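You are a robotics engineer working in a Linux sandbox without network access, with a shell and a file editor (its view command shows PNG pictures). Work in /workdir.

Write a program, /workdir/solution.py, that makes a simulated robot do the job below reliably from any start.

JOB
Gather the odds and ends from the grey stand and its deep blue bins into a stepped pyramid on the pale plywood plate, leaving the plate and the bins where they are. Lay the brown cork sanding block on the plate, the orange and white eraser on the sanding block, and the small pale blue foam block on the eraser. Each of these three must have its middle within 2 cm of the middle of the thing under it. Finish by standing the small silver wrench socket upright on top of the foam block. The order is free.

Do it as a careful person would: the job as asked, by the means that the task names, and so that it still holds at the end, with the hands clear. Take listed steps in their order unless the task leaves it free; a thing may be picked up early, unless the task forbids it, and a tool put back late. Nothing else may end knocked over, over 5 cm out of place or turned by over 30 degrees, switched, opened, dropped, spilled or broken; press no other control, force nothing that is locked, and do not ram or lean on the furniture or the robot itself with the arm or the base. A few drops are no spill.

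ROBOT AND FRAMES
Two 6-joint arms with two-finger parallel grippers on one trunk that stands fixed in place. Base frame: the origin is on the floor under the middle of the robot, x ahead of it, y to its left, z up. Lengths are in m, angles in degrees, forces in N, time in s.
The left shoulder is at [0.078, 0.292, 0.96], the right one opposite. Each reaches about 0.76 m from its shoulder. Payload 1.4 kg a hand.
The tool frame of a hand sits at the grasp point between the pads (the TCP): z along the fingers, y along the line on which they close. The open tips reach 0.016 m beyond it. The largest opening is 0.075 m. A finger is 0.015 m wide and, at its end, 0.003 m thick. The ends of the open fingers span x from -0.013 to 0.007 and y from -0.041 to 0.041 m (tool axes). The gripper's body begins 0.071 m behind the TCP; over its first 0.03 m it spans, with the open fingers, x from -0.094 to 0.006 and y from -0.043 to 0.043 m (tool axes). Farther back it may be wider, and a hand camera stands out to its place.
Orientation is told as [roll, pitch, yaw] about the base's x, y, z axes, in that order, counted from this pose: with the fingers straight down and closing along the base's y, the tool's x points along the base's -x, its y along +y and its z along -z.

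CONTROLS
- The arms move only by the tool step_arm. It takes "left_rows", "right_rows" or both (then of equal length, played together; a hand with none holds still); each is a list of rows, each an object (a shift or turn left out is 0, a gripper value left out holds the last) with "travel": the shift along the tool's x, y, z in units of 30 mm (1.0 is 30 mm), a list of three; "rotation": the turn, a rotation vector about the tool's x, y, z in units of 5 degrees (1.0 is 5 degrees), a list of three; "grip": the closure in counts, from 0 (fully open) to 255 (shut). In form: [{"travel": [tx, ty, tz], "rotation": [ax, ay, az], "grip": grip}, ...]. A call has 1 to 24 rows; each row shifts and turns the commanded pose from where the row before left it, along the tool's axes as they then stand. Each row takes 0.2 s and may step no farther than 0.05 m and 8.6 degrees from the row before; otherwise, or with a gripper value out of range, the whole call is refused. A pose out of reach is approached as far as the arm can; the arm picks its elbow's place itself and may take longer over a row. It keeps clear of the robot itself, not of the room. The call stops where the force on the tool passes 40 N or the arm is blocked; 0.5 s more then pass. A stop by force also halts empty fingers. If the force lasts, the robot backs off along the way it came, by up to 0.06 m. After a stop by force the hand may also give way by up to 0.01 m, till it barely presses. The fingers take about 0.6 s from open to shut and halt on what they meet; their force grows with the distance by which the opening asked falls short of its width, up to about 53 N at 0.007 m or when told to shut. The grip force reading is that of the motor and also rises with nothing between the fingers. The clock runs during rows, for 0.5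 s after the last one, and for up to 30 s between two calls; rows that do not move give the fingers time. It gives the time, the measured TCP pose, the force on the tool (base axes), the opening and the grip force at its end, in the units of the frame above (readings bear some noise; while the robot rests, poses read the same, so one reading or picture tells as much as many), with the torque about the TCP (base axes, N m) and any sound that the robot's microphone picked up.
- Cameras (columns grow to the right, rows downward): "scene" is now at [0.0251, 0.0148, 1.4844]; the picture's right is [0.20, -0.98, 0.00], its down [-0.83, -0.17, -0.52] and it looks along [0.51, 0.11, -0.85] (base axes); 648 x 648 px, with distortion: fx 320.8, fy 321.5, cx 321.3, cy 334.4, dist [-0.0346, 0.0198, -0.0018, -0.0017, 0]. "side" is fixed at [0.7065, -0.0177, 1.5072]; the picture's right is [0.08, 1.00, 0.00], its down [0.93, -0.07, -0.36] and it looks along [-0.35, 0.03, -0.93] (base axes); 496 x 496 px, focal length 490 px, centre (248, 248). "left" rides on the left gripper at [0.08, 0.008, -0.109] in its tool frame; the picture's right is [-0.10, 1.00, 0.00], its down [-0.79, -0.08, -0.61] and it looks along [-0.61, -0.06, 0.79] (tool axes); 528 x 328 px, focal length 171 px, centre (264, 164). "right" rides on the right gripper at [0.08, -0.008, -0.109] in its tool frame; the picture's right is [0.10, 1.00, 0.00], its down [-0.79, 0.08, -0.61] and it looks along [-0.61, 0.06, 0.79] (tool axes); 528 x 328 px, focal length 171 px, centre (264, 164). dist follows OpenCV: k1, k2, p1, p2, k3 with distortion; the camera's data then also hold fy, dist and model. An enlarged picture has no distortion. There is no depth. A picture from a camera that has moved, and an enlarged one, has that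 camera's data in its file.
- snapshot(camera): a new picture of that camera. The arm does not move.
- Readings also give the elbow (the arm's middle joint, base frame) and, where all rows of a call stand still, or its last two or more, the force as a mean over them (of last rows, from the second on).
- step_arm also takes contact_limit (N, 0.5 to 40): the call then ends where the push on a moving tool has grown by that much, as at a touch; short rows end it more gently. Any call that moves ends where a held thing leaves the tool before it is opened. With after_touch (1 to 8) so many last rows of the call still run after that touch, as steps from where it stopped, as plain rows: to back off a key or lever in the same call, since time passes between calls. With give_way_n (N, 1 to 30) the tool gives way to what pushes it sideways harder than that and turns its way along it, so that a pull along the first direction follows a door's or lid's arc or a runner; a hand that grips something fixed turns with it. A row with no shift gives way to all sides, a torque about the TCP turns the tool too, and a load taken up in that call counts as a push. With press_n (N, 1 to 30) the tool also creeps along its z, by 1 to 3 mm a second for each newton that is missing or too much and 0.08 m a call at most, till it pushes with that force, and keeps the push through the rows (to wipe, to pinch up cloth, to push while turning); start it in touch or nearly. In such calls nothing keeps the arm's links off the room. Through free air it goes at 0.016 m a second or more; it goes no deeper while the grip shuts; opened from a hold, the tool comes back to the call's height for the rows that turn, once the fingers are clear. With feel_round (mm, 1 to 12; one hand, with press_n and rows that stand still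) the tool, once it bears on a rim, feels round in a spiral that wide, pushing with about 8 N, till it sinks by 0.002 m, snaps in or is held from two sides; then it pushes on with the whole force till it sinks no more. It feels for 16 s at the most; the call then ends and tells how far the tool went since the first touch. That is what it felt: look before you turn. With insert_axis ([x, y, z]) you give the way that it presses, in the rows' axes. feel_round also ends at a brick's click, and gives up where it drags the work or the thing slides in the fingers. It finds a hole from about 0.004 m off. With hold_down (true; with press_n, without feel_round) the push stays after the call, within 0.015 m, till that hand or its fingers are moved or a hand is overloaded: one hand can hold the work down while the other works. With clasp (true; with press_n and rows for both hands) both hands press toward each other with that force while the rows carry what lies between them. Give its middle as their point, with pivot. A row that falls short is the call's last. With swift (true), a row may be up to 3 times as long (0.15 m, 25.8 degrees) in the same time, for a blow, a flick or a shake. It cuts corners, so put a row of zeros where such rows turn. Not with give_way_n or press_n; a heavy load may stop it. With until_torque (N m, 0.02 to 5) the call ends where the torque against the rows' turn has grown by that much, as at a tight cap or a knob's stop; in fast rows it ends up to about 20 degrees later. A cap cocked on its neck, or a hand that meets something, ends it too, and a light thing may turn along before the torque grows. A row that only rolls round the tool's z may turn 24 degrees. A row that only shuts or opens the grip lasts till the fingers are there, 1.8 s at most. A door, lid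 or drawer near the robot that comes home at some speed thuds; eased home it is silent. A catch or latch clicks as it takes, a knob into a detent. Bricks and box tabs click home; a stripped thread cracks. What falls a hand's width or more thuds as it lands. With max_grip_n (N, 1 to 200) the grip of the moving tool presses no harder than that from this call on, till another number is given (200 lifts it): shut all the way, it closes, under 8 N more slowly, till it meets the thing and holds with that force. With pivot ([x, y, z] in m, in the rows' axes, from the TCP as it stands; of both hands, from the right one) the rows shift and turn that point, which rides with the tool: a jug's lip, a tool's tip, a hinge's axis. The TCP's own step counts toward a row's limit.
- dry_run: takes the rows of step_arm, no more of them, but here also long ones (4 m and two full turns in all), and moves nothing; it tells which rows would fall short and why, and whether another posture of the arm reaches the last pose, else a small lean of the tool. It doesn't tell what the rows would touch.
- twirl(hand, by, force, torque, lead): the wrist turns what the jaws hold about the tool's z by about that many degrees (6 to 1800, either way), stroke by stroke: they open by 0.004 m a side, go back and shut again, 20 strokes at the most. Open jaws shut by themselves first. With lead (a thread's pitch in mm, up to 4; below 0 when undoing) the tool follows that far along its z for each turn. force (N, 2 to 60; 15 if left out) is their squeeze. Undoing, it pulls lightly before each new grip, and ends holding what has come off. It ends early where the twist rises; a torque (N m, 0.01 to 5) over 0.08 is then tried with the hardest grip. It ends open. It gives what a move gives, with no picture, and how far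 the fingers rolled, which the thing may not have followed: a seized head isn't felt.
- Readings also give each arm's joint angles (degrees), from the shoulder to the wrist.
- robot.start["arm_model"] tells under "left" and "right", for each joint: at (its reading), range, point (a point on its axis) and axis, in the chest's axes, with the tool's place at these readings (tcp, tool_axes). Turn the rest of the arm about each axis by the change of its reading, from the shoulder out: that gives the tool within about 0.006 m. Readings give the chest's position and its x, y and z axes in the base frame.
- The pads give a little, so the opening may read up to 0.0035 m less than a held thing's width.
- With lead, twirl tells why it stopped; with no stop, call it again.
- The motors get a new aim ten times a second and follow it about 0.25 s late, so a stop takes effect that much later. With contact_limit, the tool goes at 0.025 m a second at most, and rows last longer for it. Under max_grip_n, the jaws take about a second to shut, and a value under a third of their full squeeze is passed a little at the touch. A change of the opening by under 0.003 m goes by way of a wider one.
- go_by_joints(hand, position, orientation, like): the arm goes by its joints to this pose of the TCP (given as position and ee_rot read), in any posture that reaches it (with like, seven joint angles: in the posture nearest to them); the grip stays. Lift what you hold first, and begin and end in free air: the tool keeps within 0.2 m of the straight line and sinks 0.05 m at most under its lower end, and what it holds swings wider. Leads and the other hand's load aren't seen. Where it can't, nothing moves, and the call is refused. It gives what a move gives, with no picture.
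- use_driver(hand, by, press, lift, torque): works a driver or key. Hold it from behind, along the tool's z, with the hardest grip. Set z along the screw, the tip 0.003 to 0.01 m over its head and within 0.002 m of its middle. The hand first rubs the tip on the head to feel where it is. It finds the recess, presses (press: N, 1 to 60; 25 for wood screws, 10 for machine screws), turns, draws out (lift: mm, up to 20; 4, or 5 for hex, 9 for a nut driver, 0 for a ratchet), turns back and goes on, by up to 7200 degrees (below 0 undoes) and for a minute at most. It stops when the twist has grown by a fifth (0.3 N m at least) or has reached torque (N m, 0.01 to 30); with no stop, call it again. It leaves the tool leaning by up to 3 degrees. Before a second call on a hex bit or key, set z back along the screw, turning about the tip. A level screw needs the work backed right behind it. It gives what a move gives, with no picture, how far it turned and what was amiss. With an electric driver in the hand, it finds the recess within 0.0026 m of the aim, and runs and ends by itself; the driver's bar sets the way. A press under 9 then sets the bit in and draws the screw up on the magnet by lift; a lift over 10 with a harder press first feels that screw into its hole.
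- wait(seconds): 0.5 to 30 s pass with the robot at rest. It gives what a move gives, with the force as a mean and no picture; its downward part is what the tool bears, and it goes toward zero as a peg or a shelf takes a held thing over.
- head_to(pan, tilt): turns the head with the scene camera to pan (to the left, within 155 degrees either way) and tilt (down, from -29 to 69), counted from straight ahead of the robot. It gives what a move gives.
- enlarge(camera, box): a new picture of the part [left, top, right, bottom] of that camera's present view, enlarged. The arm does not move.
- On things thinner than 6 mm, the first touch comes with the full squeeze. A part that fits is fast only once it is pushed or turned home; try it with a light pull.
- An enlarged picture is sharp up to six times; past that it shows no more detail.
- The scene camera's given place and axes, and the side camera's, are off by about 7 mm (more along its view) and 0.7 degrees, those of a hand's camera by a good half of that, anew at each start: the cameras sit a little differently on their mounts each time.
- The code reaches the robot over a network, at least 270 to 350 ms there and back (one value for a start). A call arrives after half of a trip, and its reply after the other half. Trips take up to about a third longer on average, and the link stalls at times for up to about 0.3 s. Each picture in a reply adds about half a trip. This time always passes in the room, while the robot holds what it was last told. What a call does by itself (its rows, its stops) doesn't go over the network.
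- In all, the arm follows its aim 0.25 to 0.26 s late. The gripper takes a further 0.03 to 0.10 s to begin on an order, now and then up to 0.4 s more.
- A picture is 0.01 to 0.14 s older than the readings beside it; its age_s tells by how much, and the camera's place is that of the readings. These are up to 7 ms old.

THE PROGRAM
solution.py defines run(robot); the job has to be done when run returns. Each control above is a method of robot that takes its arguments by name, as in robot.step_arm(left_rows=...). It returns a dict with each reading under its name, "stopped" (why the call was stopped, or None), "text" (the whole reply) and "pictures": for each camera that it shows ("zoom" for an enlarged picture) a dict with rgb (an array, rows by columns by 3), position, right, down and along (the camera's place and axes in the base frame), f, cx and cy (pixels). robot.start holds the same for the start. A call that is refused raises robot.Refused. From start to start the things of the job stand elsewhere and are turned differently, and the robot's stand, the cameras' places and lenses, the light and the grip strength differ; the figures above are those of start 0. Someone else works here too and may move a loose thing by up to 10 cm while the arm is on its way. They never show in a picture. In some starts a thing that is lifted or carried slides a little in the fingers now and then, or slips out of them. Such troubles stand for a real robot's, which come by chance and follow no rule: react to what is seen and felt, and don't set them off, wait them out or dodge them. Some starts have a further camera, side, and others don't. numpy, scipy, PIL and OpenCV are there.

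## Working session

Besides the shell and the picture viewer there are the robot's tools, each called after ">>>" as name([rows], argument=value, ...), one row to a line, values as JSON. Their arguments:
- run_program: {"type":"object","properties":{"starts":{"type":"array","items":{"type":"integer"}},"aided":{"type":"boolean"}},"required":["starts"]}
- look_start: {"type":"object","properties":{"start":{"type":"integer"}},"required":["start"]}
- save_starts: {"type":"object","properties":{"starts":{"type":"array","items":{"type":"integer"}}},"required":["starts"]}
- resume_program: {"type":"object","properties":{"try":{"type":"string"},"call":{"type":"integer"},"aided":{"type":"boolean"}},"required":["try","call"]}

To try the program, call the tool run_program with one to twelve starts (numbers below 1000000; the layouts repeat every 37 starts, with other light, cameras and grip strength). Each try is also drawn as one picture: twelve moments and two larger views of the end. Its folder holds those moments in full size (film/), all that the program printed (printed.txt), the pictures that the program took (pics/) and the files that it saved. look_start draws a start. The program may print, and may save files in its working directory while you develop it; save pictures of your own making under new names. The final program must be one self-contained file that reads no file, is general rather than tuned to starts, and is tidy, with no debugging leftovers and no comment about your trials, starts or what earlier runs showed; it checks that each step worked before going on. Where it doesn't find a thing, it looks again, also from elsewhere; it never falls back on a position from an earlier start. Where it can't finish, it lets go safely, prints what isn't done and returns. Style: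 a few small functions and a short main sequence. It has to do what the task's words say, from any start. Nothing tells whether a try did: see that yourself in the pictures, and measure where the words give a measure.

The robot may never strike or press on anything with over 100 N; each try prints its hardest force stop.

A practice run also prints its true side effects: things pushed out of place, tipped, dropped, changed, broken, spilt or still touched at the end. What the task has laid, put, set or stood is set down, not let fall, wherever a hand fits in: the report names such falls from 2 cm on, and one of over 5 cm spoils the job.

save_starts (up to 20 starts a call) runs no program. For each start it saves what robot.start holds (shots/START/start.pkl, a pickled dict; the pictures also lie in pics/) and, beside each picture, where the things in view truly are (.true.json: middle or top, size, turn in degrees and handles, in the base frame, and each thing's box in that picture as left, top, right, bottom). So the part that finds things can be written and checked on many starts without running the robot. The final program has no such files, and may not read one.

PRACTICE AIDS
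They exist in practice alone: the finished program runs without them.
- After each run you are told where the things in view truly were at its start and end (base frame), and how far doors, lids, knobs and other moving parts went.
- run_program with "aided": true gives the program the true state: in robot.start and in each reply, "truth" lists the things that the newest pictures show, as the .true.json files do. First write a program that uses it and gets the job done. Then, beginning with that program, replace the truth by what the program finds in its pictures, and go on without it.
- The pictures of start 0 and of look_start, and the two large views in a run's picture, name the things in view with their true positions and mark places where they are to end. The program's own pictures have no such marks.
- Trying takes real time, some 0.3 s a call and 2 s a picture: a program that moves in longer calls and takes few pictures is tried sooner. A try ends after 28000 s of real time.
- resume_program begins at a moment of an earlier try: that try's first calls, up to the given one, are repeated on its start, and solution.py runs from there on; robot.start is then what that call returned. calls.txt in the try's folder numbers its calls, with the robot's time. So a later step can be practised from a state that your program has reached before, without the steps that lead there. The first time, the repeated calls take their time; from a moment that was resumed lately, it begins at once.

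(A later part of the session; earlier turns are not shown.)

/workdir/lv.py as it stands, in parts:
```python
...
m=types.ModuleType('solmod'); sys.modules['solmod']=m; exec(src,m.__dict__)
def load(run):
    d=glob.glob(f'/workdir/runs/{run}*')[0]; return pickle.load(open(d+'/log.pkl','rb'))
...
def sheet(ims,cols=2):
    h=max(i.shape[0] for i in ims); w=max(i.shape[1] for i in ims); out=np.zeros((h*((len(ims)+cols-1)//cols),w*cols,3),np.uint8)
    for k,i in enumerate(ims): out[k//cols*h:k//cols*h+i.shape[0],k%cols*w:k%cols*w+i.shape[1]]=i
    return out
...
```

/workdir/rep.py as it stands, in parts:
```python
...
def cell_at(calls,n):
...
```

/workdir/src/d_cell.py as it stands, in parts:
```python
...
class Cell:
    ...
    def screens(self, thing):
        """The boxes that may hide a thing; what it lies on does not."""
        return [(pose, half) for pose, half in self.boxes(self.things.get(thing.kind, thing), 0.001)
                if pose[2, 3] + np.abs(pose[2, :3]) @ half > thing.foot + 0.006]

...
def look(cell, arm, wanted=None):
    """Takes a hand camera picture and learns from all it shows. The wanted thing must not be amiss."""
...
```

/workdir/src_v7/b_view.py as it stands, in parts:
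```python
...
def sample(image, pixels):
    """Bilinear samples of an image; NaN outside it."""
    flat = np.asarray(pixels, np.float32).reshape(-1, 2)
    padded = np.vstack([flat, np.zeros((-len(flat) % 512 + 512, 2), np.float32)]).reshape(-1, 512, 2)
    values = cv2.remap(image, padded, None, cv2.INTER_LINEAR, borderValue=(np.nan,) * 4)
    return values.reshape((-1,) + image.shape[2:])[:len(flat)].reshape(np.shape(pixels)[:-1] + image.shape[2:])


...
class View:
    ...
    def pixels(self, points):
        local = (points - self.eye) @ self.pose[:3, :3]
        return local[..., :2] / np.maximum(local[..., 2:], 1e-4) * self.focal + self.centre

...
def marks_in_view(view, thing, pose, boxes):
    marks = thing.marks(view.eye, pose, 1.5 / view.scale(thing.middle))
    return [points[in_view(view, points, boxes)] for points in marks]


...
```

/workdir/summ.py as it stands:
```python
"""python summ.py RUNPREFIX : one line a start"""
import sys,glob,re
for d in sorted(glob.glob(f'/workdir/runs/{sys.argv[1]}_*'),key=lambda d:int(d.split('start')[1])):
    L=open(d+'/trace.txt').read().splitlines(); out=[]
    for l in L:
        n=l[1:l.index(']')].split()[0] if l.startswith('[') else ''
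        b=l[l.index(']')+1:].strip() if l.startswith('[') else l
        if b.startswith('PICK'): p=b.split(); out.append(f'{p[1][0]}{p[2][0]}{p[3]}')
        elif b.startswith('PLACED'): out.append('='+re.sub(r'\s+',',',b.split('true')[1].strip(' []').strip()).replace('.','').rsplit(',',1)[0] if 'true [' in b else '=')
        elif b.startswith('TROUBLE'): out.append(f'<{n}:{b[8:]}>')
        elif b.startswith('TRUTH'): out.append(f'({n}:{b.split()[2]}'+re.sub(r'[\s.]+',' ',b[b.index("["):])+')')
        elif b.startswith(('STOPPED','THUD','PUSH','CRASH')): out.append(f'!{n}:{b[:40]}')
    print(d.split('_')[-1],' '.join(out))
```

>>> run_program(starts=[59,60,62,63,64,65,66,67,68,69,70,71], aided=true)

```text
start 59: the program ran to its end; ended at 388 s after 179 calls; force stops 0; side effects: none; picture: runs/027_start59/film.png
truly, at the start (base frame, m): sanding block middle [0.664, -0.076, 0.615], turned 180.0 degrees; plywood hatch blank middle [0.415, -0.003, 0.606], turned 124.0 degrees; eraser middle [0.337, 0.236, 0.61], turned 180.0 degrees; foam offcut middle [0.507, 0.216, 0.615], turned 180.0 degrees; wrench socket middle [0.427, -0.188, 0.614], turned 173.0 degrees; tubing bin middle [0.337, 0.236, 0.662], turned 180.0 degrees; spares bin middle [0.507, 0.236, 0.662], turned 180.0 degrees; maroon dust sheet middle [0.247, 0.501, 0.67], its own corners [[0.571, 0.532, 0.372], [-0.058, 0.516, 0.382], [-0.092, 0.474, 0.484], [0.566, 0.474, 0.492]], 7% lying open
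truly, at the end (base frame, m): sanding block middle [0.416, 0.002, 0.627], turned -56.0 degrees; plywood hatch blank middle [0.415, -0.003, 0.606], turned 124.0 degrees; eraser middle [0.415, 0.004, 0.648], turned 125.0 degrees; foam offcut middle [0.415, 0.002, 0.664], turned 123.0 degrees; wrench socket middle [0.412, 0.002, 0.689], turned 174.0 degrees; tubing bin middle [0.337, 0.236, 0.662], turned 180.0 degrees
the socket is not where it was
the fingers did not get round the socket
the socket is not where it was
The stack stands.

start 60: the program ran to its end; ended at 402 s after 164 calls; force stops 0; side effects: none; picture: runs/027_start60/film.png
truly, at the start (base frame, m): sanding block middle [0.627, -0.003, 0.615], turned 180.0 degrees; plywood hatch blank middle [0.404, -0.07, 0.606], turned 163.0 degrees; eraser middle [0.387, 0.21, 0.61], turned 180.0 degrees; foam offcut middle [0.557, 0.19, 0.615], turned 180.0 degrees; wrench socket middle [0.551, -0.18, 0.614], turned -140.0 degrees; tubing bin middle [0.387, 0.21, 0.662], turned 180.0 degrees; spares bin middle [0.557, 0.21, 0.662], turned 180.0 degrees; maroon dust sheet middle [0.296, 0.452, 0.67], its own corners [[0.617, 0.487, 0.369], [-0.013, 0.472, 0.392], [-0.036, 0.442, 0.468], [0.619, 0.422, 0.493]], 8% lying open
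truly, at the end (base frame, m): sanding block middle [0.405, -0.07, 0.627], turned 164.0 degrees; plywood hatch blank middle [0.404, -0.07, 0.606], turned 163.0 degrees; eraser middle [0.407, -0.072, 0.648], turned 163.0 degrees; foam offcut middle [0.407, -0.076, 0.664], turned 152.0 degrees; wrench socket middle [0.401, -0.066, 0.689], turned -129.0 degrees; maroon dust sheet middle [0.296, 0.452, 0.67], its own corners [[0.617, 0.487, 0.369], [-0.013, 0.472, 0.393], [-0.037, 0.443, 0.468], [0.619, 0.422, 0.493]], 8% lying open
the foam has been moved
the fingers did not get round the foam
the foam is not where it was
The stack stands.

start 62: the program ran to its end; ended at 410 s after 178 calls; force stops 0; side effects: offcut tipped; picture: runs/027_start62/film.png
truly, at the start (base frame, m): sanding block middle [0.602, -0.436, 0.615], turned 135.0 degrees; plywood hatch blank middle [0.34, -0.197, 0.606], turned 111.0 degrees; eraser middle [0.499, -0.048, 0.61], turned 135.0 degrees; foam offcut middle [0.605, -0.182, 0.615], turned 135.0 degrees; wrench socket middle [0.338, -0.379, 0.614], turned -105.0 degrees; tubing bin middle [0.499, -0.048, 0.662], turned 135.0 degrees; maroon dust sheet middle [0.599, 0.18, 0.67], its own corners [[0.851, -0.027, 0.372], [0.395, 0.406, 0.382], [0.34, 0.4, 0.484], [0.806, -0.065, 0.492]], 7% lying open; spares bin middle [0.619, -0.168, 0.662], turned 135.0 degrees
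truly, at the end (base frame, m): sanding block middle [0.342, -0.196, 0.627], turned 126.0 degrees; plywood hatch blank middle [0.34, -0.197, 0.606], turned 111.0 degrees; eraser middle [0.346, -0.193, 0.648], turned 171.0 degrees; foam offcut middle [0.348, -0.192, 0.664], turned -54.0 degrees; wrench socket middle [0.341, -0.194, 0.689], turned -114.0 degrees
the fingers did not close on the eraser
the eraser is not where it was
the right arm stopped: stopped in row 16 (right hand): the held thing left the tool; the commanded pose is now the measured one
the foam has slipped out of the fingers
the foam is not where it was
The stack stands.

start 63: the program ran to its end; ended at 214 s after 110 calls; force stops 0; side effects: none; picture: runs/027_start63/film.png
truly, at the start (base frame, m): sanding block middle [0.69, -0.153, 0.615], turned 180.0 degrees; plywood hatch blank middle [0.496, -0.056, 0.606], turned 100.0 degrees; eraser middle [0.387, 0.169, 0.61], turned 180.0 degrees; foam offcut middle [0.557, 0.149, 0.615], turned 180.0 degrees; wrench socket middle [0.405, -0.182, 0.614], turned -94.0 degrees; tubing bin middle [0.387, 0.169, 0.662], turned 180.0 degrees; spares bin middle [0.557, 0.169, 0.662], turned 180.0 degrees; blue parts bin middle [0.786, 0.174, 0.637], turned -169.0 degrees; maroon dust sheet middle [0.297, 0.501, 0.67], its own corners [[0.621, 0.532, 0.372], [-0.008, 0.516, 0.382], [-0.042, 0.474, 0.484], [0.616, 0.474, 0.492]], 7% lying open; spanner middle [0.788, 0.159, 0.608], turned -92.0 degrees
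truly, at the end (base frame, m): sanding block middle [0.497, -0.054, 0.627], turned -80.0 degrees; plywood hatch blank middle [0.496, -0.056, 0.606], turned 100.0 degrees; eraser middle [0.501, -0.055, 0.648], turned 115.0 degrees; foam offcut middle [0.5, -0.056, 0.664], turned -80.0 degrees; wrench socket middle [0.499, -0.055, 0.689], turned -101.0 degrees
The stack stands.

start 64: the program ran to its end; ended at 221 s after 112 calls; force stops 0; side effects: none; picture: runs/027_start64/film.png
truly, at the start (base frame, m): sanding block middle [0.673, -0.025, 0.615], turned 180.0 degrees; plywood hatch blank middle [0.511, -0.111, 0.606], turned -17.0 degrees; eraser middle [0.387, 0.24, 0.61], turned 180.0 degrees; foam offcut middle [0.557, 0.22, 0.615], turned 180.0 degrees; wrench socket middle [0.375, -0.057, 0.614], turned 88.0 degrees; tubing bin middle [0.387, 0.24, 0.662], turned 180.0 degrees; spares bin middle [0.557, 0.24, 0.662], turned 180.0 degrees; maroon dust sheet middle [0.297, 0.501, 0.67], its own corners [[0.621, 0.532, 0.372], [-0.008, 0.516, 0.382], [-0.042, 0.474, 0.484], [0.616, 0.474, 0.492]], 7% lying open
truly, at the end (base frame, m): sanding block middle [0.513, -0.111, 0.627], turned 162.0 degrees; plywood hatch blank middle [0.511, -0.111, 0.606], turned -17.0 degrees; eraser middle [0.512, -0.111, 0.648], turned 162.0 degrees; foam offcut middle [0.511, -0.11, 0.664], turned -138.0 degrees; wrench socket middle [0.509, -0.111, 0.689], turned 76.0 degrees
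The stack stands.

start 65: the program ran to its end; ended at 214 s after 109 calls; force stops 0; side effects: none; picture: runs/027_start65/film.png
truly, at the start (base frame, m): sanding block middle [0.685, -0.042, 0.615], turned 180.0 degrees; plywood hatch blank middle [0.476, 0.067, 0.606], turned -29.0 degrees; eraser middle [0.387, 0.276, 0.61], turned 180.0 degrees; foam offcut middle [0.557, 0.256, 0.615], turned 180.0 degrees; wrench socket middle [0.437, -0.189, 0.614], turned 51.0 degrees; tubing bin middle [0.387, 0.276, 0.662], turned 180.0 degrees; spares bin middle [0.557, 0.276, 0.662], turned 180.0 degrees; maroon dust sheet middle [0.297, 0.501, 0.67], its own corners [[0.621, 0.532, 0.372], [-0.008, 0.516, 0.382], [-0.042, 0.474, 0.484], [0.616, 0.474, 0.492]], 7% lying open
truly, at the end (base frame, m): sanding block middle [0.471, 0.069, 0.627], turned -180.0 degrees; plywood hatch blank middle [0.476, 0.067, 0.606], turned -29.0 degrees; eraser middle [0.47, 0.067, 0.648], turned -180.0 degrees; foam offcut middle [0.468, 0.068, 0.664], turned 166.0 degrees; wrench socket middle [0.468, 0.067, 0.689], turned 78.0 degrees; tubing bin middle [0.387, 0.276, 0.662], turned 180.0 degrees
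The stack stands.

start 66: the program ran to its end; ended at 1242 s after 263 calls; force stops 0; side effects: none; picture: runs/027_start66/film.png
truly, at the start (base frame, m): sanding block middle [0.563, -0.118, 0.615], turned 180.0 degrees; plywood hatch blank middle [0.384, -0.054, 0.606], turned -155.0 degrees; eraser middle [0.345, 0.15, 0.61], turned 180.0 degrees; foam offcut middle [0.515, 0.13, 0.615], turned 180.0 degrees; wrench socket middle [0.372, -0.166, 0.614], turned -40.0 degrees; tubing bin middle [0.345, 0.15, 0.662], turned 180.0 degrees; spares bin middle [0.515, 0.15, 0.662], turned 180.0 degrees; maroon dust sheet middle [0.296, 0.452, 0.67], its own corners [[0.617, 0.488, 0.369], [-0.013, 0.472, 0.393], [-0.036, 0.441, 0.467], [0.619, 0.422, 0.493]], 8% lying open; blue parts bin middle [0.745, 0.155, 0.637], turned -169.0 degrees; spanner middle [0.747, 0.14, 0.608], turned -92.0 degrees
truly, at the end (base frame, m): sanding block middle [0.385, -0.055, 0.627], turned -170.0 degrees; plywood hatch blank middle [0.384, -0.054, 0.606], turned -155.0 degrees; eraser middle [0.391, 0.058, 0.61], turned -155.0 degrees; foam offcut middle [0.515, 0.13, 0.615], turned 180.0 degrees; wrench socket middle [0.372, -0.166, 0.614], turned -40.0 degrees; maroon dust sheet middle [0.296, 0.452, 0.67], its own corners [[0.617, 0.487, 0.369], [-0.013, 0.472, 0.393], [-0.036, 0.442, 0.467], [0.619, 0.422, 0.493]], 8% lying open
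the fingers did not close on the eraser
the eraser is not where it was
the eraser is not where it was
the eraser is not where it was
the eraser is not where it was
the eraser is not where it was
the eraser is not where it was
the eraser is not where it was
the eraser is not where it was
the eraser is not where it was
the eraser is not where it was
the eraser is not where it was
the eraser is not where it was
the eraser is not where it was
the eraser is not where it was
the eraser is not where it was
the eraser is not where it was
the eraser is not where it was
the eraser is not where it was
Not stacked: eraser, foam, socket

start 67: the program ran to its end; ended at 216 s after 108 calls; force stops 0; side effects: none; picture: runs/027_start67/film.png
truly, at the start (base frame, m): sanding block middle [0.679, 0.043, 0.615], turned 180.0 degrees; plywood hatch blank middle [0.487, 0.057, 0.606], turned -67.0 degrees; eraser middle [0.387, 0.29, 0.61], turned 180.0 degrees; foam offcut middle [0.557, 0.27, 0.615], turned 180.0 degrees; wrench socket middle [0.449, -0.183, 0.614], turned 58.0 degrees; tubing bin middle [0.387, 0.29, 0.662], turned 180.0 degrees; spares bin middle [0.557, 0.29, 0.662], turned 180.0 degrees; maroon dust sheet middle [0.297, 0.501, 0.67], its own corners [[0.621, 0.532, 0.372], [-0.008, 0.516, 0.382], [-0.042, 0.474, 0.484], [0.616, 0.474, 0.492]], 7% lying open; blue parts bin middle [0.786, 0.295, 0.637], turned -169.0 degrees
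truly, at the end (base frame, m): sanding block middle [0.488, 0.056, 0.627], turned 158.0 degrees; plywood hatch blank middle [0.487, 0.057, 0.606], turned -67.0 degrees; eraser middle [0.49, 0.055, 0.648], turned 158.0 degrees; foam offcut middle [0.492, 0.056, 0.664], turned 158.0 degrees; wrench socket middle [0.491, 0.055, 0.689], turned 69.0 degrees; tubing bin middle [0.387, 0.29, 0.662], turned 180.0 degrees
The stack stands.

start 68: the program ran to its end; ended at 229 s after 114 calls; force stops 0; side effects: none; picture: runs/027_start68/film.png
truly, at the start (base frame, m): sanding block middle [0.654, 0.053, 0.615], turned 180.0 degrees; plywood hatch blank middle [0.434, 0.038, 0.606], turned -142.0 degrees; eraser middle [0.387, 0.27, 0.61], turned 180.0 degrees; foam offcut middle [0.557, 0.25, 0.615], turned 180.0 degrees; wrench socket middle [0.576, -0.048, 0.614], turned 142.0 degrees; tubing bin middle [0.387, 0.27, 0.662], turned 180.0 degrees; spares bin middle [0.557, 0.27, 0.662], turned 180.0 degrees; maroon dust sheet middle [0.297, 0.501, 0.67], its own corners [[0.621, 0.532, 0.372], [-0.008, 0.516, 0.382], [-0.042, 0.474, 0.484], [0.616, 0.474, 0.492]], 7% lying open
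truly, at the end (base frame, m): sanding block middle [0.435, 0.038, 0.627], turned -141.0 degrees; plywood hatch blank middle [0.434, 0.038, 0.606], turned -142.0 degrees; eraser middle [0.43, 0.038, 0.648], turned -140.0 degrees; foam offcut middle [0.432, 0.036, 0.664], turned 39.0 degrees; wrench socket middle [0.429, 0.035, 0.689], turned 129.0 degrees
The stack stands.

start 69: the program ran to its end; ended at 204 s after 102 calls; force stops 0; side effects: none; picture: runs/027_start69/film.png
truly, at the start (base frame, m): sanding block middle [0.614, -0.124, 0.615], turned 180.0 degrees; plywood hatch blank middle [0.427, -0.133, 0.606], turned 33.0 degrees; eraser middle [0.387, 0.101, 0.61], turned 180.0 degrees; foam offcut middle [0.557, 0.081, 0.615], turned 180.0 degrees; wrench socket middle [0.581, -0.215, 0.614], turned 31.0 degrees; tubing bin middle [0.387, 0.101, 0.662], turned 180.0 degrees; spares bin middle [0.557, 0.101, 0.662], turned 180.0 degrees; maroon dust sheet middle [0.296, 0.452, 0.67], its own corners [[0.617, 0.487, 0.37], [-0.013, 0.472, 0.391], [-0.036, 0.442, 0.469], [0.619, 0.423, 0.493]], 7% lying open; blue parts bin middle [0.786, 0.106, 0.637], turned -169.0 degrees
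truly, at the end (base frame, m): sanding block middle [0.429, -0.132, 0.627], turned -146.0 degrees; plywood hatch blank middle [0.427, -0.133, 0.606], turned 33.0 degrees; eraser middle [0.428, -0.136, 0.648], turned -144.0 degrees; foam offcut middle [0.429, -0.138, 0.664], turned -147.0 degrees; wrench socket middle [0.429, -0.138, 0.689], turned 24.0 degrees
The stack stands.

start 70: the program ran to its end; ended at 185 s after 102 calls; force stops 0; side effects: none; picture: runs/027_start70/film.png
truly, at the start (base frame, m): sanding block middle [0.567, -0.101, 0.615], turned 180.0 degrees; plywood hatch blank middle [0.332, -0.064, 0.606], turned 157.0 degrees; eraser middle [0.337, 0.155, 0.61], turned 180.0 degrees; foam offcut middle [0.507, 0.135, 0.615], turned 180.0 degrees; wrench socket middle [0.505, -0.183, 0.614], turned -150.0 degrees; tubing bin middle [0.337, 0.155, 0.662], turned 180.0 degrees; spares bin middle [0.507, 0.155, 0.662], turned 180.0 degrees
truly, at the end (base frame, m): sanding block middle [0.332, -0.064, 0.627], turned 156.0 degrees; plywood hatch blank middle [0.332, -0.064, 0.606], turned 157.0 degrees; eraser middle [0.332, -0.064, 0.648], turned 157.0 degrees; foam offcut middle [0.331, -0.065, 0.664], turned 156.0 degrees; wrench socket middle [0.328, -0.066, 0.689], turned -148.0 degrees
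The stack stands.

start 71: the program ran to its end; ended at 181 s after 97 calls; force stops 0; side effects: none; picture: runs/027_start71/film.png
truly, at the start (base frame, m): sanding block middle [0.651, 0.022, 0.615], turned 180.0 degrees; plywood hatch blank middle [0.44, 0.03, 0.606], turned -21.0 degrees; eraser middle [0.337, 0.238, 0.61], turned 180.0 degrees; foam offcut middle [0.507, 0.218, 0.615], turned 180.0 degrees; wrench socket middle [0.346, -0.107, 0.614], turned 26.0 degrees; tubing bin middle [0.337, 0.238, 0.662], turned 180.0 degrees; spares bin middle [0.507, 0.238, 0.662], turned 180.0 degrees; maroon dust sheet middle [0.247, 0.501, 0.67], its own corners [[0.571, 0.532, 0.372], [-0.058, 0.516, 0.382], [-0.092, 0.474, 0.484], [0.566, 0.474, 0.492]], 7% lying open; blue parts bin middle [0.736, 0.243, 0.637], turned -169.0 degrees; spanner middle [0.738, 0.228, 0.608], turned -92.0 degrees
truly, at the end (base frame, m): sanding block middle [0.438, 0.03, 0.627], turned 174.0 degrees; plywood hatch blank middle [0.44, 0.03, 0.606], turned -21.0 degrees; eraser middle [0.438, 0.03, 0.648], turned 174.0 degrees; foam offcut middle [0.441, 0.029, 0.664], turned -8.0 degrees; wrench socket middle [0.438, 0.03, 0.689], turned 19.0 degrees
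The stack stands.
```

```bash
cd /workdir; python summ.py 027 | cut -c1-700; awk -F'[][ ]+' '$2>=34 && $2<=76' runs/027_start66/trace.txt | cut -c1-230
```

```text
start59 br1.3 =1,5 el1.2 (67:eraser[ 2 -3 0 ] tilt 0) =-1,2 fl0.7 =0,-2 sl13.3 <108:the socket is not where it was> sl9.9 (132:bin1[2 1 0 ] tilt 0) <137:the fingers did not get round the socket> (138:bin1[-2 -1 0 ] tilt 0) sl12.2 <150:the socket is not where it was> sr0.0 =-3,0
start60 bl1.4 =1,0 el1.1 =2,-2 fl0.6 (73:foam[-20 -41 0 ] tilt 0) (74:foam[-13 -28 0 ] tilt 0) <74:the foam has been moved> fl10.7 <92:the fingers did not get round the foam> fl10.1 (105:foam[ 0 -4 0 ] tilt 0) <106:the foam is not where it was> fl8.3 (121:foam[ 4 -1 1 ] tilt 1) =0,-4 sr0.2 (150:socket[2 2 0 ] tilt 1) =-6,10
start62 br1.0 (31:block[2 1 0 ] tilt 0) =2,1 er1.0 (46:eraser[46 38 0 ] tilt 0) (47:eraser[24 20 0 ] tilt 0) <56:the fingers did not close on the eraser> er4.8 <64:the eraser is not where it was> er5.2 (78:eraser[3 3 0 ] tilt 0) =0,2 fr4.6 (105:foam[1 7 5 ] tilt 0) !107:STOPPED stopped in row 16 (right hand):  !107:THUD <107:the right arm stopped: stopped in row 16 (right hand): the held thing left the tool; the commanded pose is now the measured one> <108:the foam has slipped out of the fingers> fr3.8 <124:the foam is not where it was> fr4.6 (139:foam[ 2 -3 3 ] tilt 170) =1,1 sr0.0 (167:eraser[4 1 0 ] tilt 0) (167:foam[ 5 1 -1 ] tilt 179) =-7,-2
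start63 br1.5 =1,2 el2.6 (45:eraser[ 0 -2 0 ] tilt 0) =4,-1 fl1.1 (70:foam[3 0 0 ] tilt 0) =-1,-1 sr0.1 =-1,1
start64 br2.1 (15:block[2 0 0 ] tilt 0) =2,0 el0.9 (36:eraser[ 1 -2 0 ] tilt 0) er0.1 =-1,0 fl2.5 =-1,1 sr0.1 =-2,-1
start65 br2.7 =-5,2 el0.9 =-1,-2 fl0.5 (71:foam[2 0 0 ] tilt 0) =-3,1 sr0.7 =0,-1
start66 br0.4 =1,-1 er1.0 (32:eraser[ 14 -44 0 ] tilt 0) (33:eraser[ 9 -28 0 ] tilt 0) (34:eraser[ 6 -17 0 ] tilt 0) <38:the fingers did not close on the eraser> el13.5 (51:eraser[2 0 0 ] tilt 0) (51:bin0[ 2 -1 0 ] tilt 0) (53:eraser[ 3 -1 0 ] tilt 0) <54:the eraser is not where it was> el14.6 <64:the eraser is not where it was> el14.5 <78:the eraser is not where it was> el14.7 <92:the eraser is not where it was> el14.4 (104:eraser[2 0 0 ] tilt 0) (104:bin0[ 2 -1 0 ] tilt 0) <105:the eraser is not where it was> el14.4 <115:the eraser is not where it was> el14.2 <127:the eraser is not where it was> el14.3 <138:the eraser is not where it was> el14.2 <149:the eraser is not where it was> el14.0 
start67 bl2.9 (32:block[ 2 -1 1 ] tilt 1) =1,-1 el1.0 =2,-1 fl0.6 (74:foam[3 0 0 ] tilt 0) =2,1 sr0.9 =-1,-1
start68 bl1.4 (32:block[ 1 -2 0 ] tilt 0) =1,0 el1.0 =-5,-1 fl0.7 (81:foam[1 0 2 ] tilt 0) =2,-1 sr1.0 =-3,-1
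start69 br0.5 =2,1 er1.0 (40:eraser[ 0 -3 0 ] tilt 0) =-1,-3 fl1.1 =1,-2 sr0.4 (89:socket[4 2 1 ] tilt 4) =0,0
start70 br0.2 =0,0 el1.1 (43:eraser[ 1 -3 0 ] tilt 0) =0,0 fl0.5 (66:foam[2 0 0 ] tilt 0) =-1,-2 sr0.0 =-3,-1
start71 bl1.8 =-2,0 el0.9 =0,0 fl0.7 =3,-1 sr0.1 =-3,1
[ 34  65.3]    TRUTH moved eraser [  6. -17.   0.] tilt 0
[ 34  65.3]     move r 40 miss [-0.3 -0.4  0.6]
[ 35  65.3]   look r z0.645 jump [ 0.2 -0.2  0.1]  bin:0.58/0.41/0
[ 36  67.5]     move r 21 miss [ 0.1 -0.2 -0.6]
[ 37  67.5]   look r z0.623 jump [ 0.6 -0.2  0.1]  bin:0.56/0.41/0
[ 38  71.5]     grip 0.0000 -> 0.0001 
[ 38  71.5] TROUBLE the fingers did not close on the eraser
[ 39  72.9]     grip 0.0201 -> 0.0199 
[ 40  75.0]     move r 55 miss [-0.5 -1.2 -2.2]
[ 40  75.0] INSPECT [343.  147.5 662.6] ['eraser']
[ 41  77.5]     move r 138 miss [-0.9 -0.8 -0.3]
[ 42  77.5]   look r z0.800 jump [ 1.1 -0.7  0.5]  foa:1.00/0.71/0 blo:0.92/0.59/0 pla:1.00/0.55/0 bin:0.75/0.73/0 bin:0.89/0.58/1
[ 43  77.5]   locate eraser True era:1.00/0.72/0 [369.8  56.1 610. ] yaw-160 [-4.2 -4.9 -0. ] -159.0
[ 43  77.5] PICK eraser left 13.5 y-70 p56 r6 to block
[ 44 114.3]     move r 503 miss [ 1.3 -1.5  6.2]
[ 45 115.5]     grip 0.0710 -> 0.0709 
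[ 46 119.5]     move l 369 miss [ 0.6 -0.7 -3.5]
[ 47 119.5]   look l z0.773 jump [ 0.5 -2.3  6.9]  bin:0.71/0.75/2
[ 47 119.5]  plan 13.5 w71 y-70 p56 r6 [  0.5 -13.4  11.6]
[ 48 134.0]     move l 87 miss [ 0.6 -0.5  0.7]
[ 49 134.0]   look l z0.683 jump [-0.8 -2.9 -1.1]  era:0.89/0.74/1 era:0.92/0.74/1 era:0.89/0.74/1 era:0.89/0.74/1
[ 50 135.7]     move l 4 miss [ 0.3 -0.7 -1.2]
[ 51 137.3]    TRUTH moved eraser [2. 0. 0.] tilt 0
[ 51 137.3]    TRUTH moved bin0 [ 2. -1.  0.] tilt 0
[ 51 137.3]     move l 39 miss [ 2.2 -0.   1.2]
[ 52 137.3]   look l z0.643 jump [ 1.2 -0.6  0.2]  era:0.58/0.73/1 era:0.63/0.73/1 era:0.58/0.73/1 era:0.91/0.42/2 era:0.00/0.00/0 era:0.71/0.53/1 era:0.68/0.53/0 era:0.00/0.00/0 era:0.00/0.00/0 era:0.00/0.00/0 era:0.00/0.00/0 era
[ 53 140.0]    TRUTH moved eraser [ 3. -1.  0.] tilt 0
[ 53 140.0]     move l 21 miss [0.8 0.1 1.5]
[ 54 140.0]   look l z0.623 jump [0. 0. 0.]  era:0.00/0.00/0 era:0.22/0.64/1 era:0.00/0.00/0 era:0.00/0.00/0 era:0.00/0.00/0 era:0.00/0.00/0 era:0.00/0.00/0 era:0.00/0.00/0 era:0.00/0.00/0 era:0.00/0.00/0 era:0.00/0.00/0 era:0.49/
[ 54 140.0] TROUBLE the eraser is not where it was
[ 55 144.0]     move l 136 miss [-0.7  1.  -3.4]
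[ 55 144.0] INSPECT [341.3 145.7 662.7] ['eraser']
[ 56 147.9]     move l 35 miss [0.7 0.2 0.4]
[ 57 147.9]   look l z0.787 jump [0.  2.5 3.3]  foa:0.98/0.70/2 bin:0.73/0.78/0
[ 58 147.9]   locate eraser True era:0.99/0.70/0 [373.1  57.5 610. ] yaw-159 [-5.9 -2.5 -0. ] -158.0
[ 58 147.9] PICK eraser left 14.6 y-65 p56 r6 to block
[ 59 183.3]     move l 10 miss [-0.9  2.  -1.5]
[ 60 183.3]   look l z0.781 jump [1.7 0.  0.6]  bin:0.70/0.75/1
[ 60 183.3]  plan 14.2 w71 y-65 p56 r6 [  1.5 -18.4  11.6]
[ 61 198.8]     move l 100 miss [-1.9 -0.  -2. ]
[ 62 198.8]   look l z0.680 jump [-1.8 -2.2 -0.8]  era:0.86/0.75/1 era:0.88/0.75/1 era:0.86/0.75/1 era:0.86/0.75/1
[ 63 200.9]     move l 40 miss [1.2 1.3 0.7]
[ 64 200.9]   look l z0.642 jump [0. 0. 0.]  era:0.23/0.74/1 era:0.28/0.54/2 era:0.23/0.74/1 era:0.00/0.00/0 era:0.00/0.00/0 era:0.00/0.00/0 era:0.00/0.00/0 era:0.00/0.00/0 era:0.00/0.00/0 era:0.68/0.49/0 era:0.70/0.49/0 era:0.00/
[ 64 200.9] TROUBLE the eraser is not where it was
[ 65 204.9]     move l 126 miss [ 2.3 -1.1  1.3]
[ 65 204.9] INSPECT [341.9 145.9 662.8] ['eraser']
[ 66 208.7]     move l 22 miss [-1.6 -2.1 -3. ]
[ 67 208.7]   look l z0.783 jump [-0.4  1.2  1.4]  foa:1.00/0.73/0 bin:0.74/0.79/0
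[ 68 208.7]   locate eraser True era:0.98/0.70/0 [372.1  59.  610. ] yaw-159 [-6.9 -1.  -0. ] -158.0
[ 68 208.7] PICK eraser left 14.5 y-65 p56 r6 to block
[ 69 244.1]     move l 8 miss [ 1.1 -0.5 -0.7]
[ 70 244.1]   look l z0.781 jump [1.3 0.  0.1]  bin:0.72/0.76/0
[ 70 244.1]  plan 14.2 w71 y-65 p56 r6 [  1.5 -18.4  11.6]
[ 71 260.6]     move l 100 miss [ 0.6  0.7 -2. ]
[ 72 260.6]   look l z0.680 jump [-1.2 -2.7 -0.6]  era:0.87/0.75/1 era:0.92/0.75/1 era:0.87/0.75/1 era:0.87/0.75/1
[ 73 262.3]     move l 4 miss [ 0.1  0.5 -1.2]
[ 74 263.9]     move l 38 miss [ 1.6 -0.4 -0.3]
[ 75 263.9]   look l z0.641 jump [-1.3 -1.5  0.1]  era:0.32/0.74/2 era:0.42/0.55/4 era:0.32/0.74/2 era:0.00/0.00/0 era:0.00/0.00/0 era:0.00/0.00/0 era:0.00/0.00/0 era:0.00/0.00/0 era:0.00/0.00/0 era:0.00/0.00/0 era:0.00/0.00/0 era
[ 76 265.9]     move l 3 miss [ 0.8 -0.4  0.2]
```

```bash
cd /workdir && awk -F'[][ ]+' '$2>=26 && $2<=34' runs/027_start66/trace.txt | cut -c1-200; python lv.py 027_start66 33 35 42 49 52 54
```

```text
[ 26  44.5]     grip 0.0750 -> 0.0749 [-4.3 -6.2  1.6]
[ 27  46.3]     move r 50 miss [ 0.  -0.6 -0.5]
[ 28  46.3]   look r z0.688 jump [ 2.3 -0.7  0.4]  blo:0.99/0.60/0 blo:0.99/0.62/0 blo:0.99/0.60/0 blo:0.99/0.60/0 pla:1.00/0.58/2 soc:0.82/0.45/1 bin:0.87/0.67/0
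[ 28  46.3] PLACED block believed [ 1.8 -0.6 21. ] true [ 1. -1. 21.]
[ 28  46.3] PICK eraser right 1.0 y0 p8 r3 to block
[ 29  54.7]     grip 0.0520 -> 0.0519 
[ 30  58.9]     move r 220 miss [2.5 1.3 4. ]
[ 31  58.9]   look r z0.734 jump [2.1 1.4 4.8]  era:0.97/0.80/5 era:0.96/0.80/2 era:0.97/0.80/5 era:0.97/0.80/5 blo:0.98/0.70/1 bin:0.84/0.58/6
[ 31  58.9]  plan 1.0 w52 y-1 p8 r3 [25.   0.6 13.7]
[ 32  63.2]    TRUTH moved eraser [ 14. -44.   0.] tilt 0
[ 32  63.2]     move r 45 miss [ 0.3 -1.   0.1]
[ 33  63.2]    TRUTH moved eraser [  9. -28.   0.] tilt 0
[ 33  63.2]   look r z0.684 jump [-0.4  0.   0.6]  bin:0.80/0.57/2
[ 34  65.3]    TRUTH moved eraser [  6. -17.   0.] tilt 0
[ 34  65.3]     move r 40 miss [-0.3 -0.4  0.6]
ok [33, 35, 42, 49, 52, 54]
```

View /tmp/lv.png

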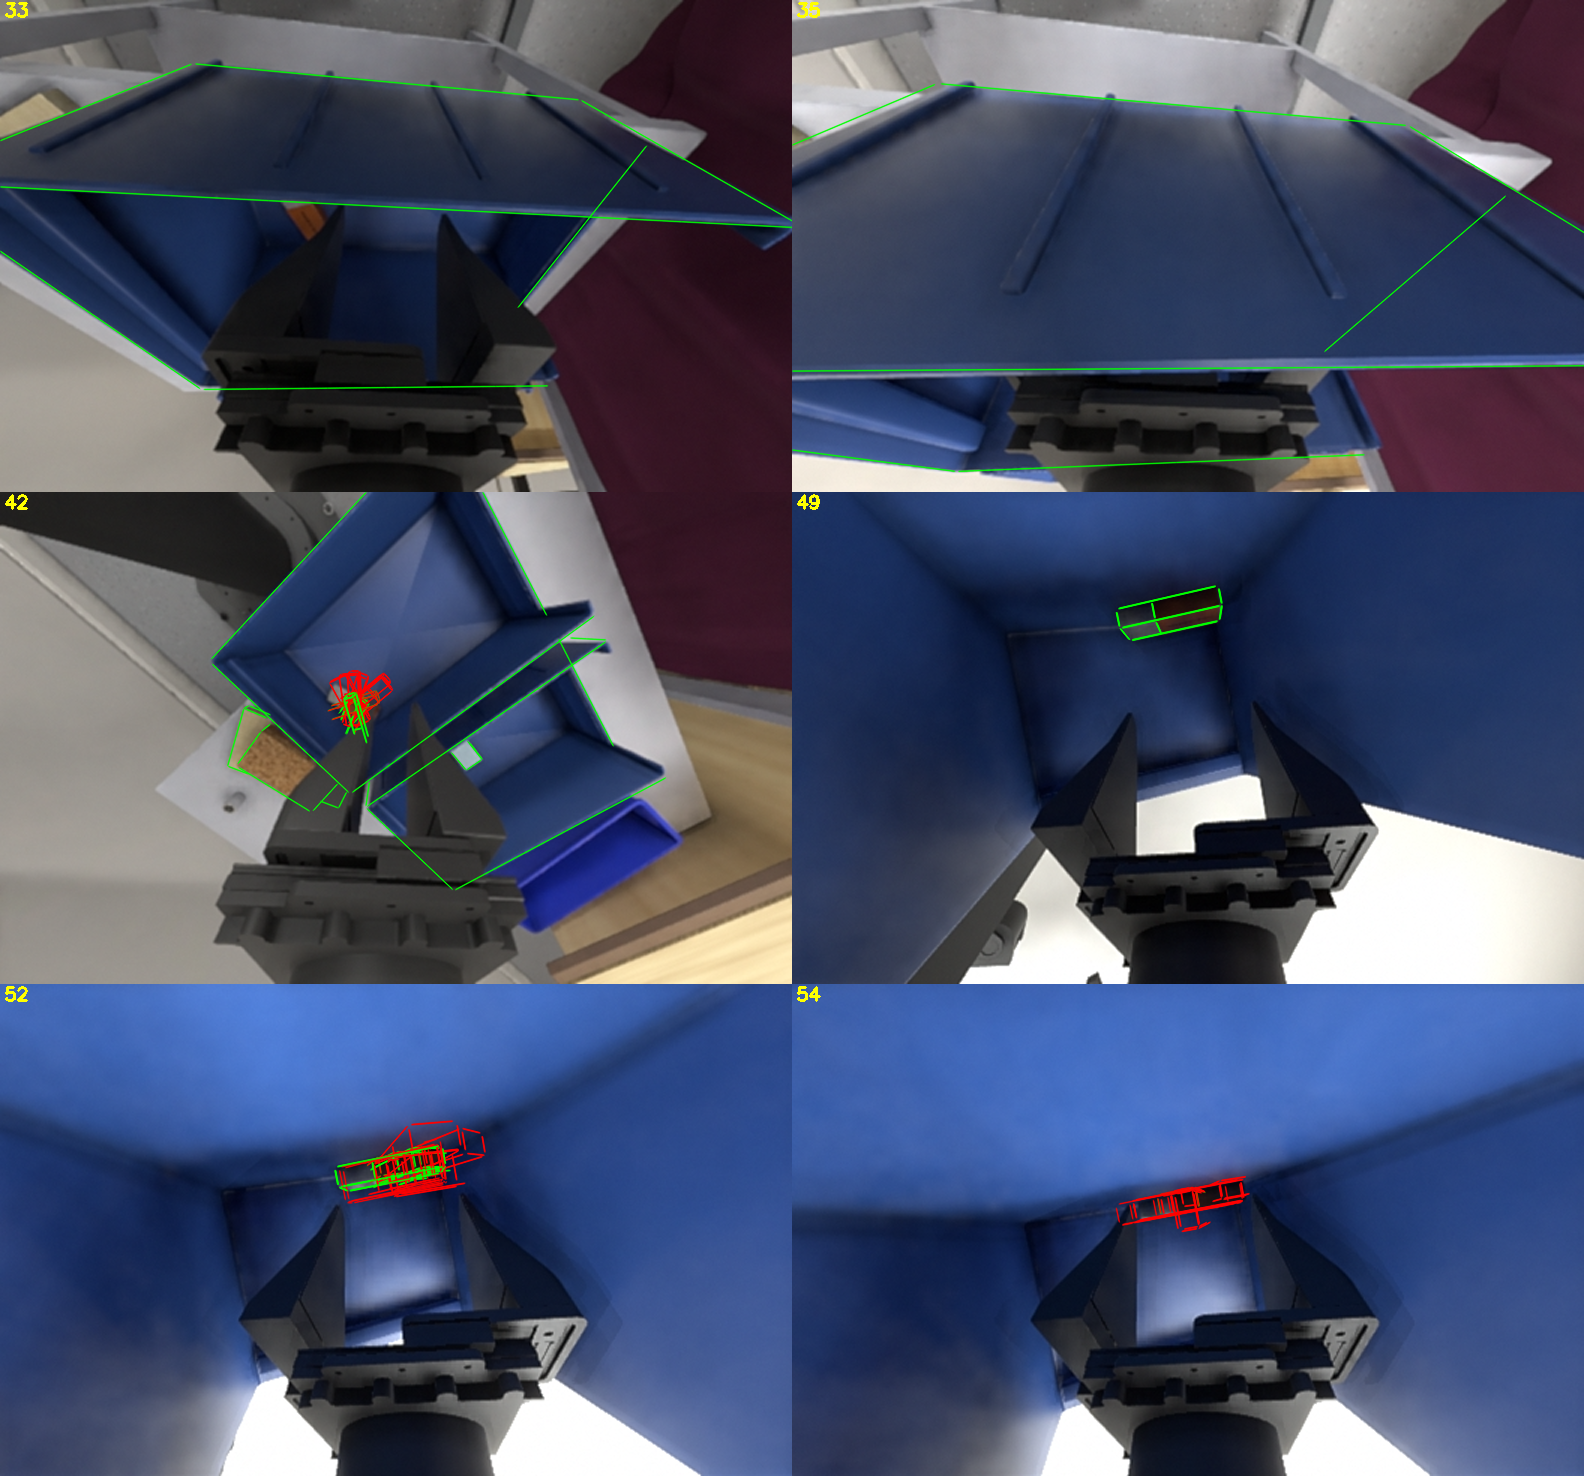

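```bash
cd /workdir && python - <<'E'
from rep import *
calls,_=load('027_start66'); ims=[]
for n in (49,52,54,64):
    cell,arm=cell_at(calls,n); v=m.look(cell,arm); t=cell.things['eraser']
    ins,out=m.marks_in_view(v,t,t.pose,cell.screens(t)); print(n,m.sample(v.rgb,v.pixels(ins)).mean(0).round(),m.sample(v.rgb,v.pixels(out)).mean(0).round(),arm.white)
    c=v.pixels(t.middle); im=cv2.getRectSubPix(np.uint8(np.clip(v.rgb[...,::-1]*2.5,0,255)),(130,70),(float(c[0]),float(c[1]))); ims.append(cv2.resize(im,None,fx=5,fy=5,interpolation=cv2.INTER_CUBIC))
cv2.imwrite('/tmp/lv.png',sheet(ims,2))
E
awk -F'[][ ]+' '$2>=92 && $2<=165' runs/027_start59/trace.txt | grep -v ' move ' | cut -c1-170
```

```text
49 [43. 23. 21.] [25. 32. 54.] [0.9846765 1.        1.032372 ]
52 [40. 25. 30.] [37. 45. 75.] [0.9846765 1.        1.032372 ]
54 [20. 15. 20.] [38. 48. 82.] [0.9846765 1.        1.032372 ]
64 [31. 21. 29.] [35. 43. 72.] [0.98688245 1.         1.0262105 ]
[ 92 175.5]     grip 0.0000 -> 0.0342 
[ 93 177.3] PLACE foam
[ 95 181.4]   look l z0.726 jump [-1.3 -0.6  0.8] held [-0.7  0. ] 0.4 foa:1.00/0.53/0 foa:1.00/0.53/0 foa:1.00/0.36/9 foa:1.00/0.53/10 foa:1.00/0.18/3 foa:1.00/0.52/0 er
[ 97 184.1]   look l z0.686 jump [ 0.8  1.  -0.2] held [-0.2  0.3] 0.2 foa:1.00/0.64/0 foa:0.99/0.64/0 foa:0.99/0.58/8 foa:0.99/0.64/8 foa:0.99/0.42/8 foa:1.00/0.64/0 era
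[103 194.5]     grip 0.0642 -> 0.0646 [-12.1  -2.2   1.7]
[105 196.5]   look l z0.729 jump [ 0.4 -1.6  1. ]  foa:0.97/0.58/0 foa:0.98/0.58/0 foa:0.97/0.58/0 foa:0.97/0.58/0 era:0.89/0.66/1 blo:1.00/0.64/1 pla:1.00/0.61/1 bin:0.8
[105 196.5] PLACED foam believed [ 0.5 -1.6 17.2] true [ 0. -2. 17.]
[105 196.5] PICK socket left 13.3 y2 p-4 r-6 to [332.5 -46.  600. ]
[106 228.4]     grip 0.0370 -> 0.0375 
[108 234.1]   look l z0.763 jump [-0.6 -2.8 -1.6]  soc:0.00/0.00/0 foa:1.00/0.35/1 bin:0.69/0.56/3 soc:0.22/0.07/4
[108 234.1] TROUBLE the socket is not where it was
[108 234.1] INSPECT [296.5 387.7 609.2] ['socket']
[110 236.6]   look l z0.802 jump [-2.2 -2.3 -1.2]  foa:0.80/0.43/1 bin:0.75/0.67/5 bin:0.95/0.50/1
[112 236.6]   locate socket False soc:0.36/0.18/0
[115 245.0]   head False soc:0.79/0.23/0 [296.3 387.4 609.2] [-130.7  575.4   -4.8]
[116 245.0]   head True soc:0.66/0.64/2 [640.4 382.5 609.2] [213.4 570.5  -4.8]
[116 245.0] PICK socket left 9.9 y26 p44 r-3 to foam
[117 266.3]     grip 0.0485 -> 0.0483 
[119 270.9]   look l z0.727 jump [0. 0. 0.]  
[119 270.9]  plan 9.9 w49 y26 p44 r-3 [ 4.3 10.8 -9.1]
[121 273.9]   look l z0.688 jump [0. 0. 0.]  
[127 281.4]   look l z0.630 jump [0. 0. 0.]  
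[132 288.7]    TRUTH moved bin1 [2. 1. 0.] tilt 0
[133 288.7]   look l z0.629 jump [0. 0. 0.]  
[137 295.0] TROUBLE the fingers did not get round the socket
[138 297.4]    TRUTH moved bin1 [-2. -1.  0.] tilt 0
[138 297.4] INSPECT [640.4 382.5 609.2] ['socket']
[140 300.5]   look l z0.792 jump [ 0.1 -0.  -0. ]  bin:0.85/0.68/0
[143 300.5]   locate socket False soc:0.29/0.20/0
[146 311.3]   head False soc:0.00/0.00/0 [646.8 389.4 609.2] [219.8 577.4  -4.8]
[147 311.3]   head True soc:0.71/0.40/0 [301.3 388.1 609.2] [-125.7  576.1   -4.8]
[147 311.3] PICK socket left 12.2 y-3 p8 r-6 to [ 373.  -106.7  600. ]
[148 325.6]     grip 0.0370 -> 0.0374 
[150 329.6]   look l z0.716 jump [-0.9 -1.  -0.4]  soc:0.00/0.00/0 bin:0.63/0.57/3 bin:0.74/0.66/1 soc:0.31/0.00/0
[150 329.6] TROUBLE the socket is not where it was
[150 329.6] INSPECT [301.1 387.9 609.2] ['socket']
[152 332.5]   look l z0.801 jump [-2.4 -2.6 -1.1]  foa:0.82/0.43/1 bin:0.77/0.64/4 bin:0.95/0.54/1
[154 332.5]   locate socket False soc:0.39/0.27/0
[157 340.4]   head False soc:0.55/0.34/1 [646.5 389.2 609.2] [219.5 577.2  -4.8]
[158 340.4]   head True soc:0.79/0.56/0 [ 416.8 -195.9  614. ] [-10.2  -7.9  -0. ]
[158 340.4] PICK socket right 0.0 y-0 p0 r0 to foam
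[159 354.1]     grip 0.0485 -> 0.0491 
[161 358.4]   look r z0.683 jump [-2.   3.9 -4. ]  soc:0.70/0.51/3 foa:0.98/0.63/3 era:0.71/0.64/1 blo:1.00/0.66/2 pla:1.00/0.62/2 bin:0.88/0.69/1
[161 358.4]  plan 0.0 w49 y0 p-0 r0 [-4.   0.  10.8]
[164 362.1]   look r z0.655 jump [-0.2  0.9 -0.7]  soc:0.53/0.53/1 foa:0.96/0.64/0 era:0.61/0.64/0 blo:1.00/0.62/1 pla:1.00/0.60/1 bin:0.90/0.67/0
```

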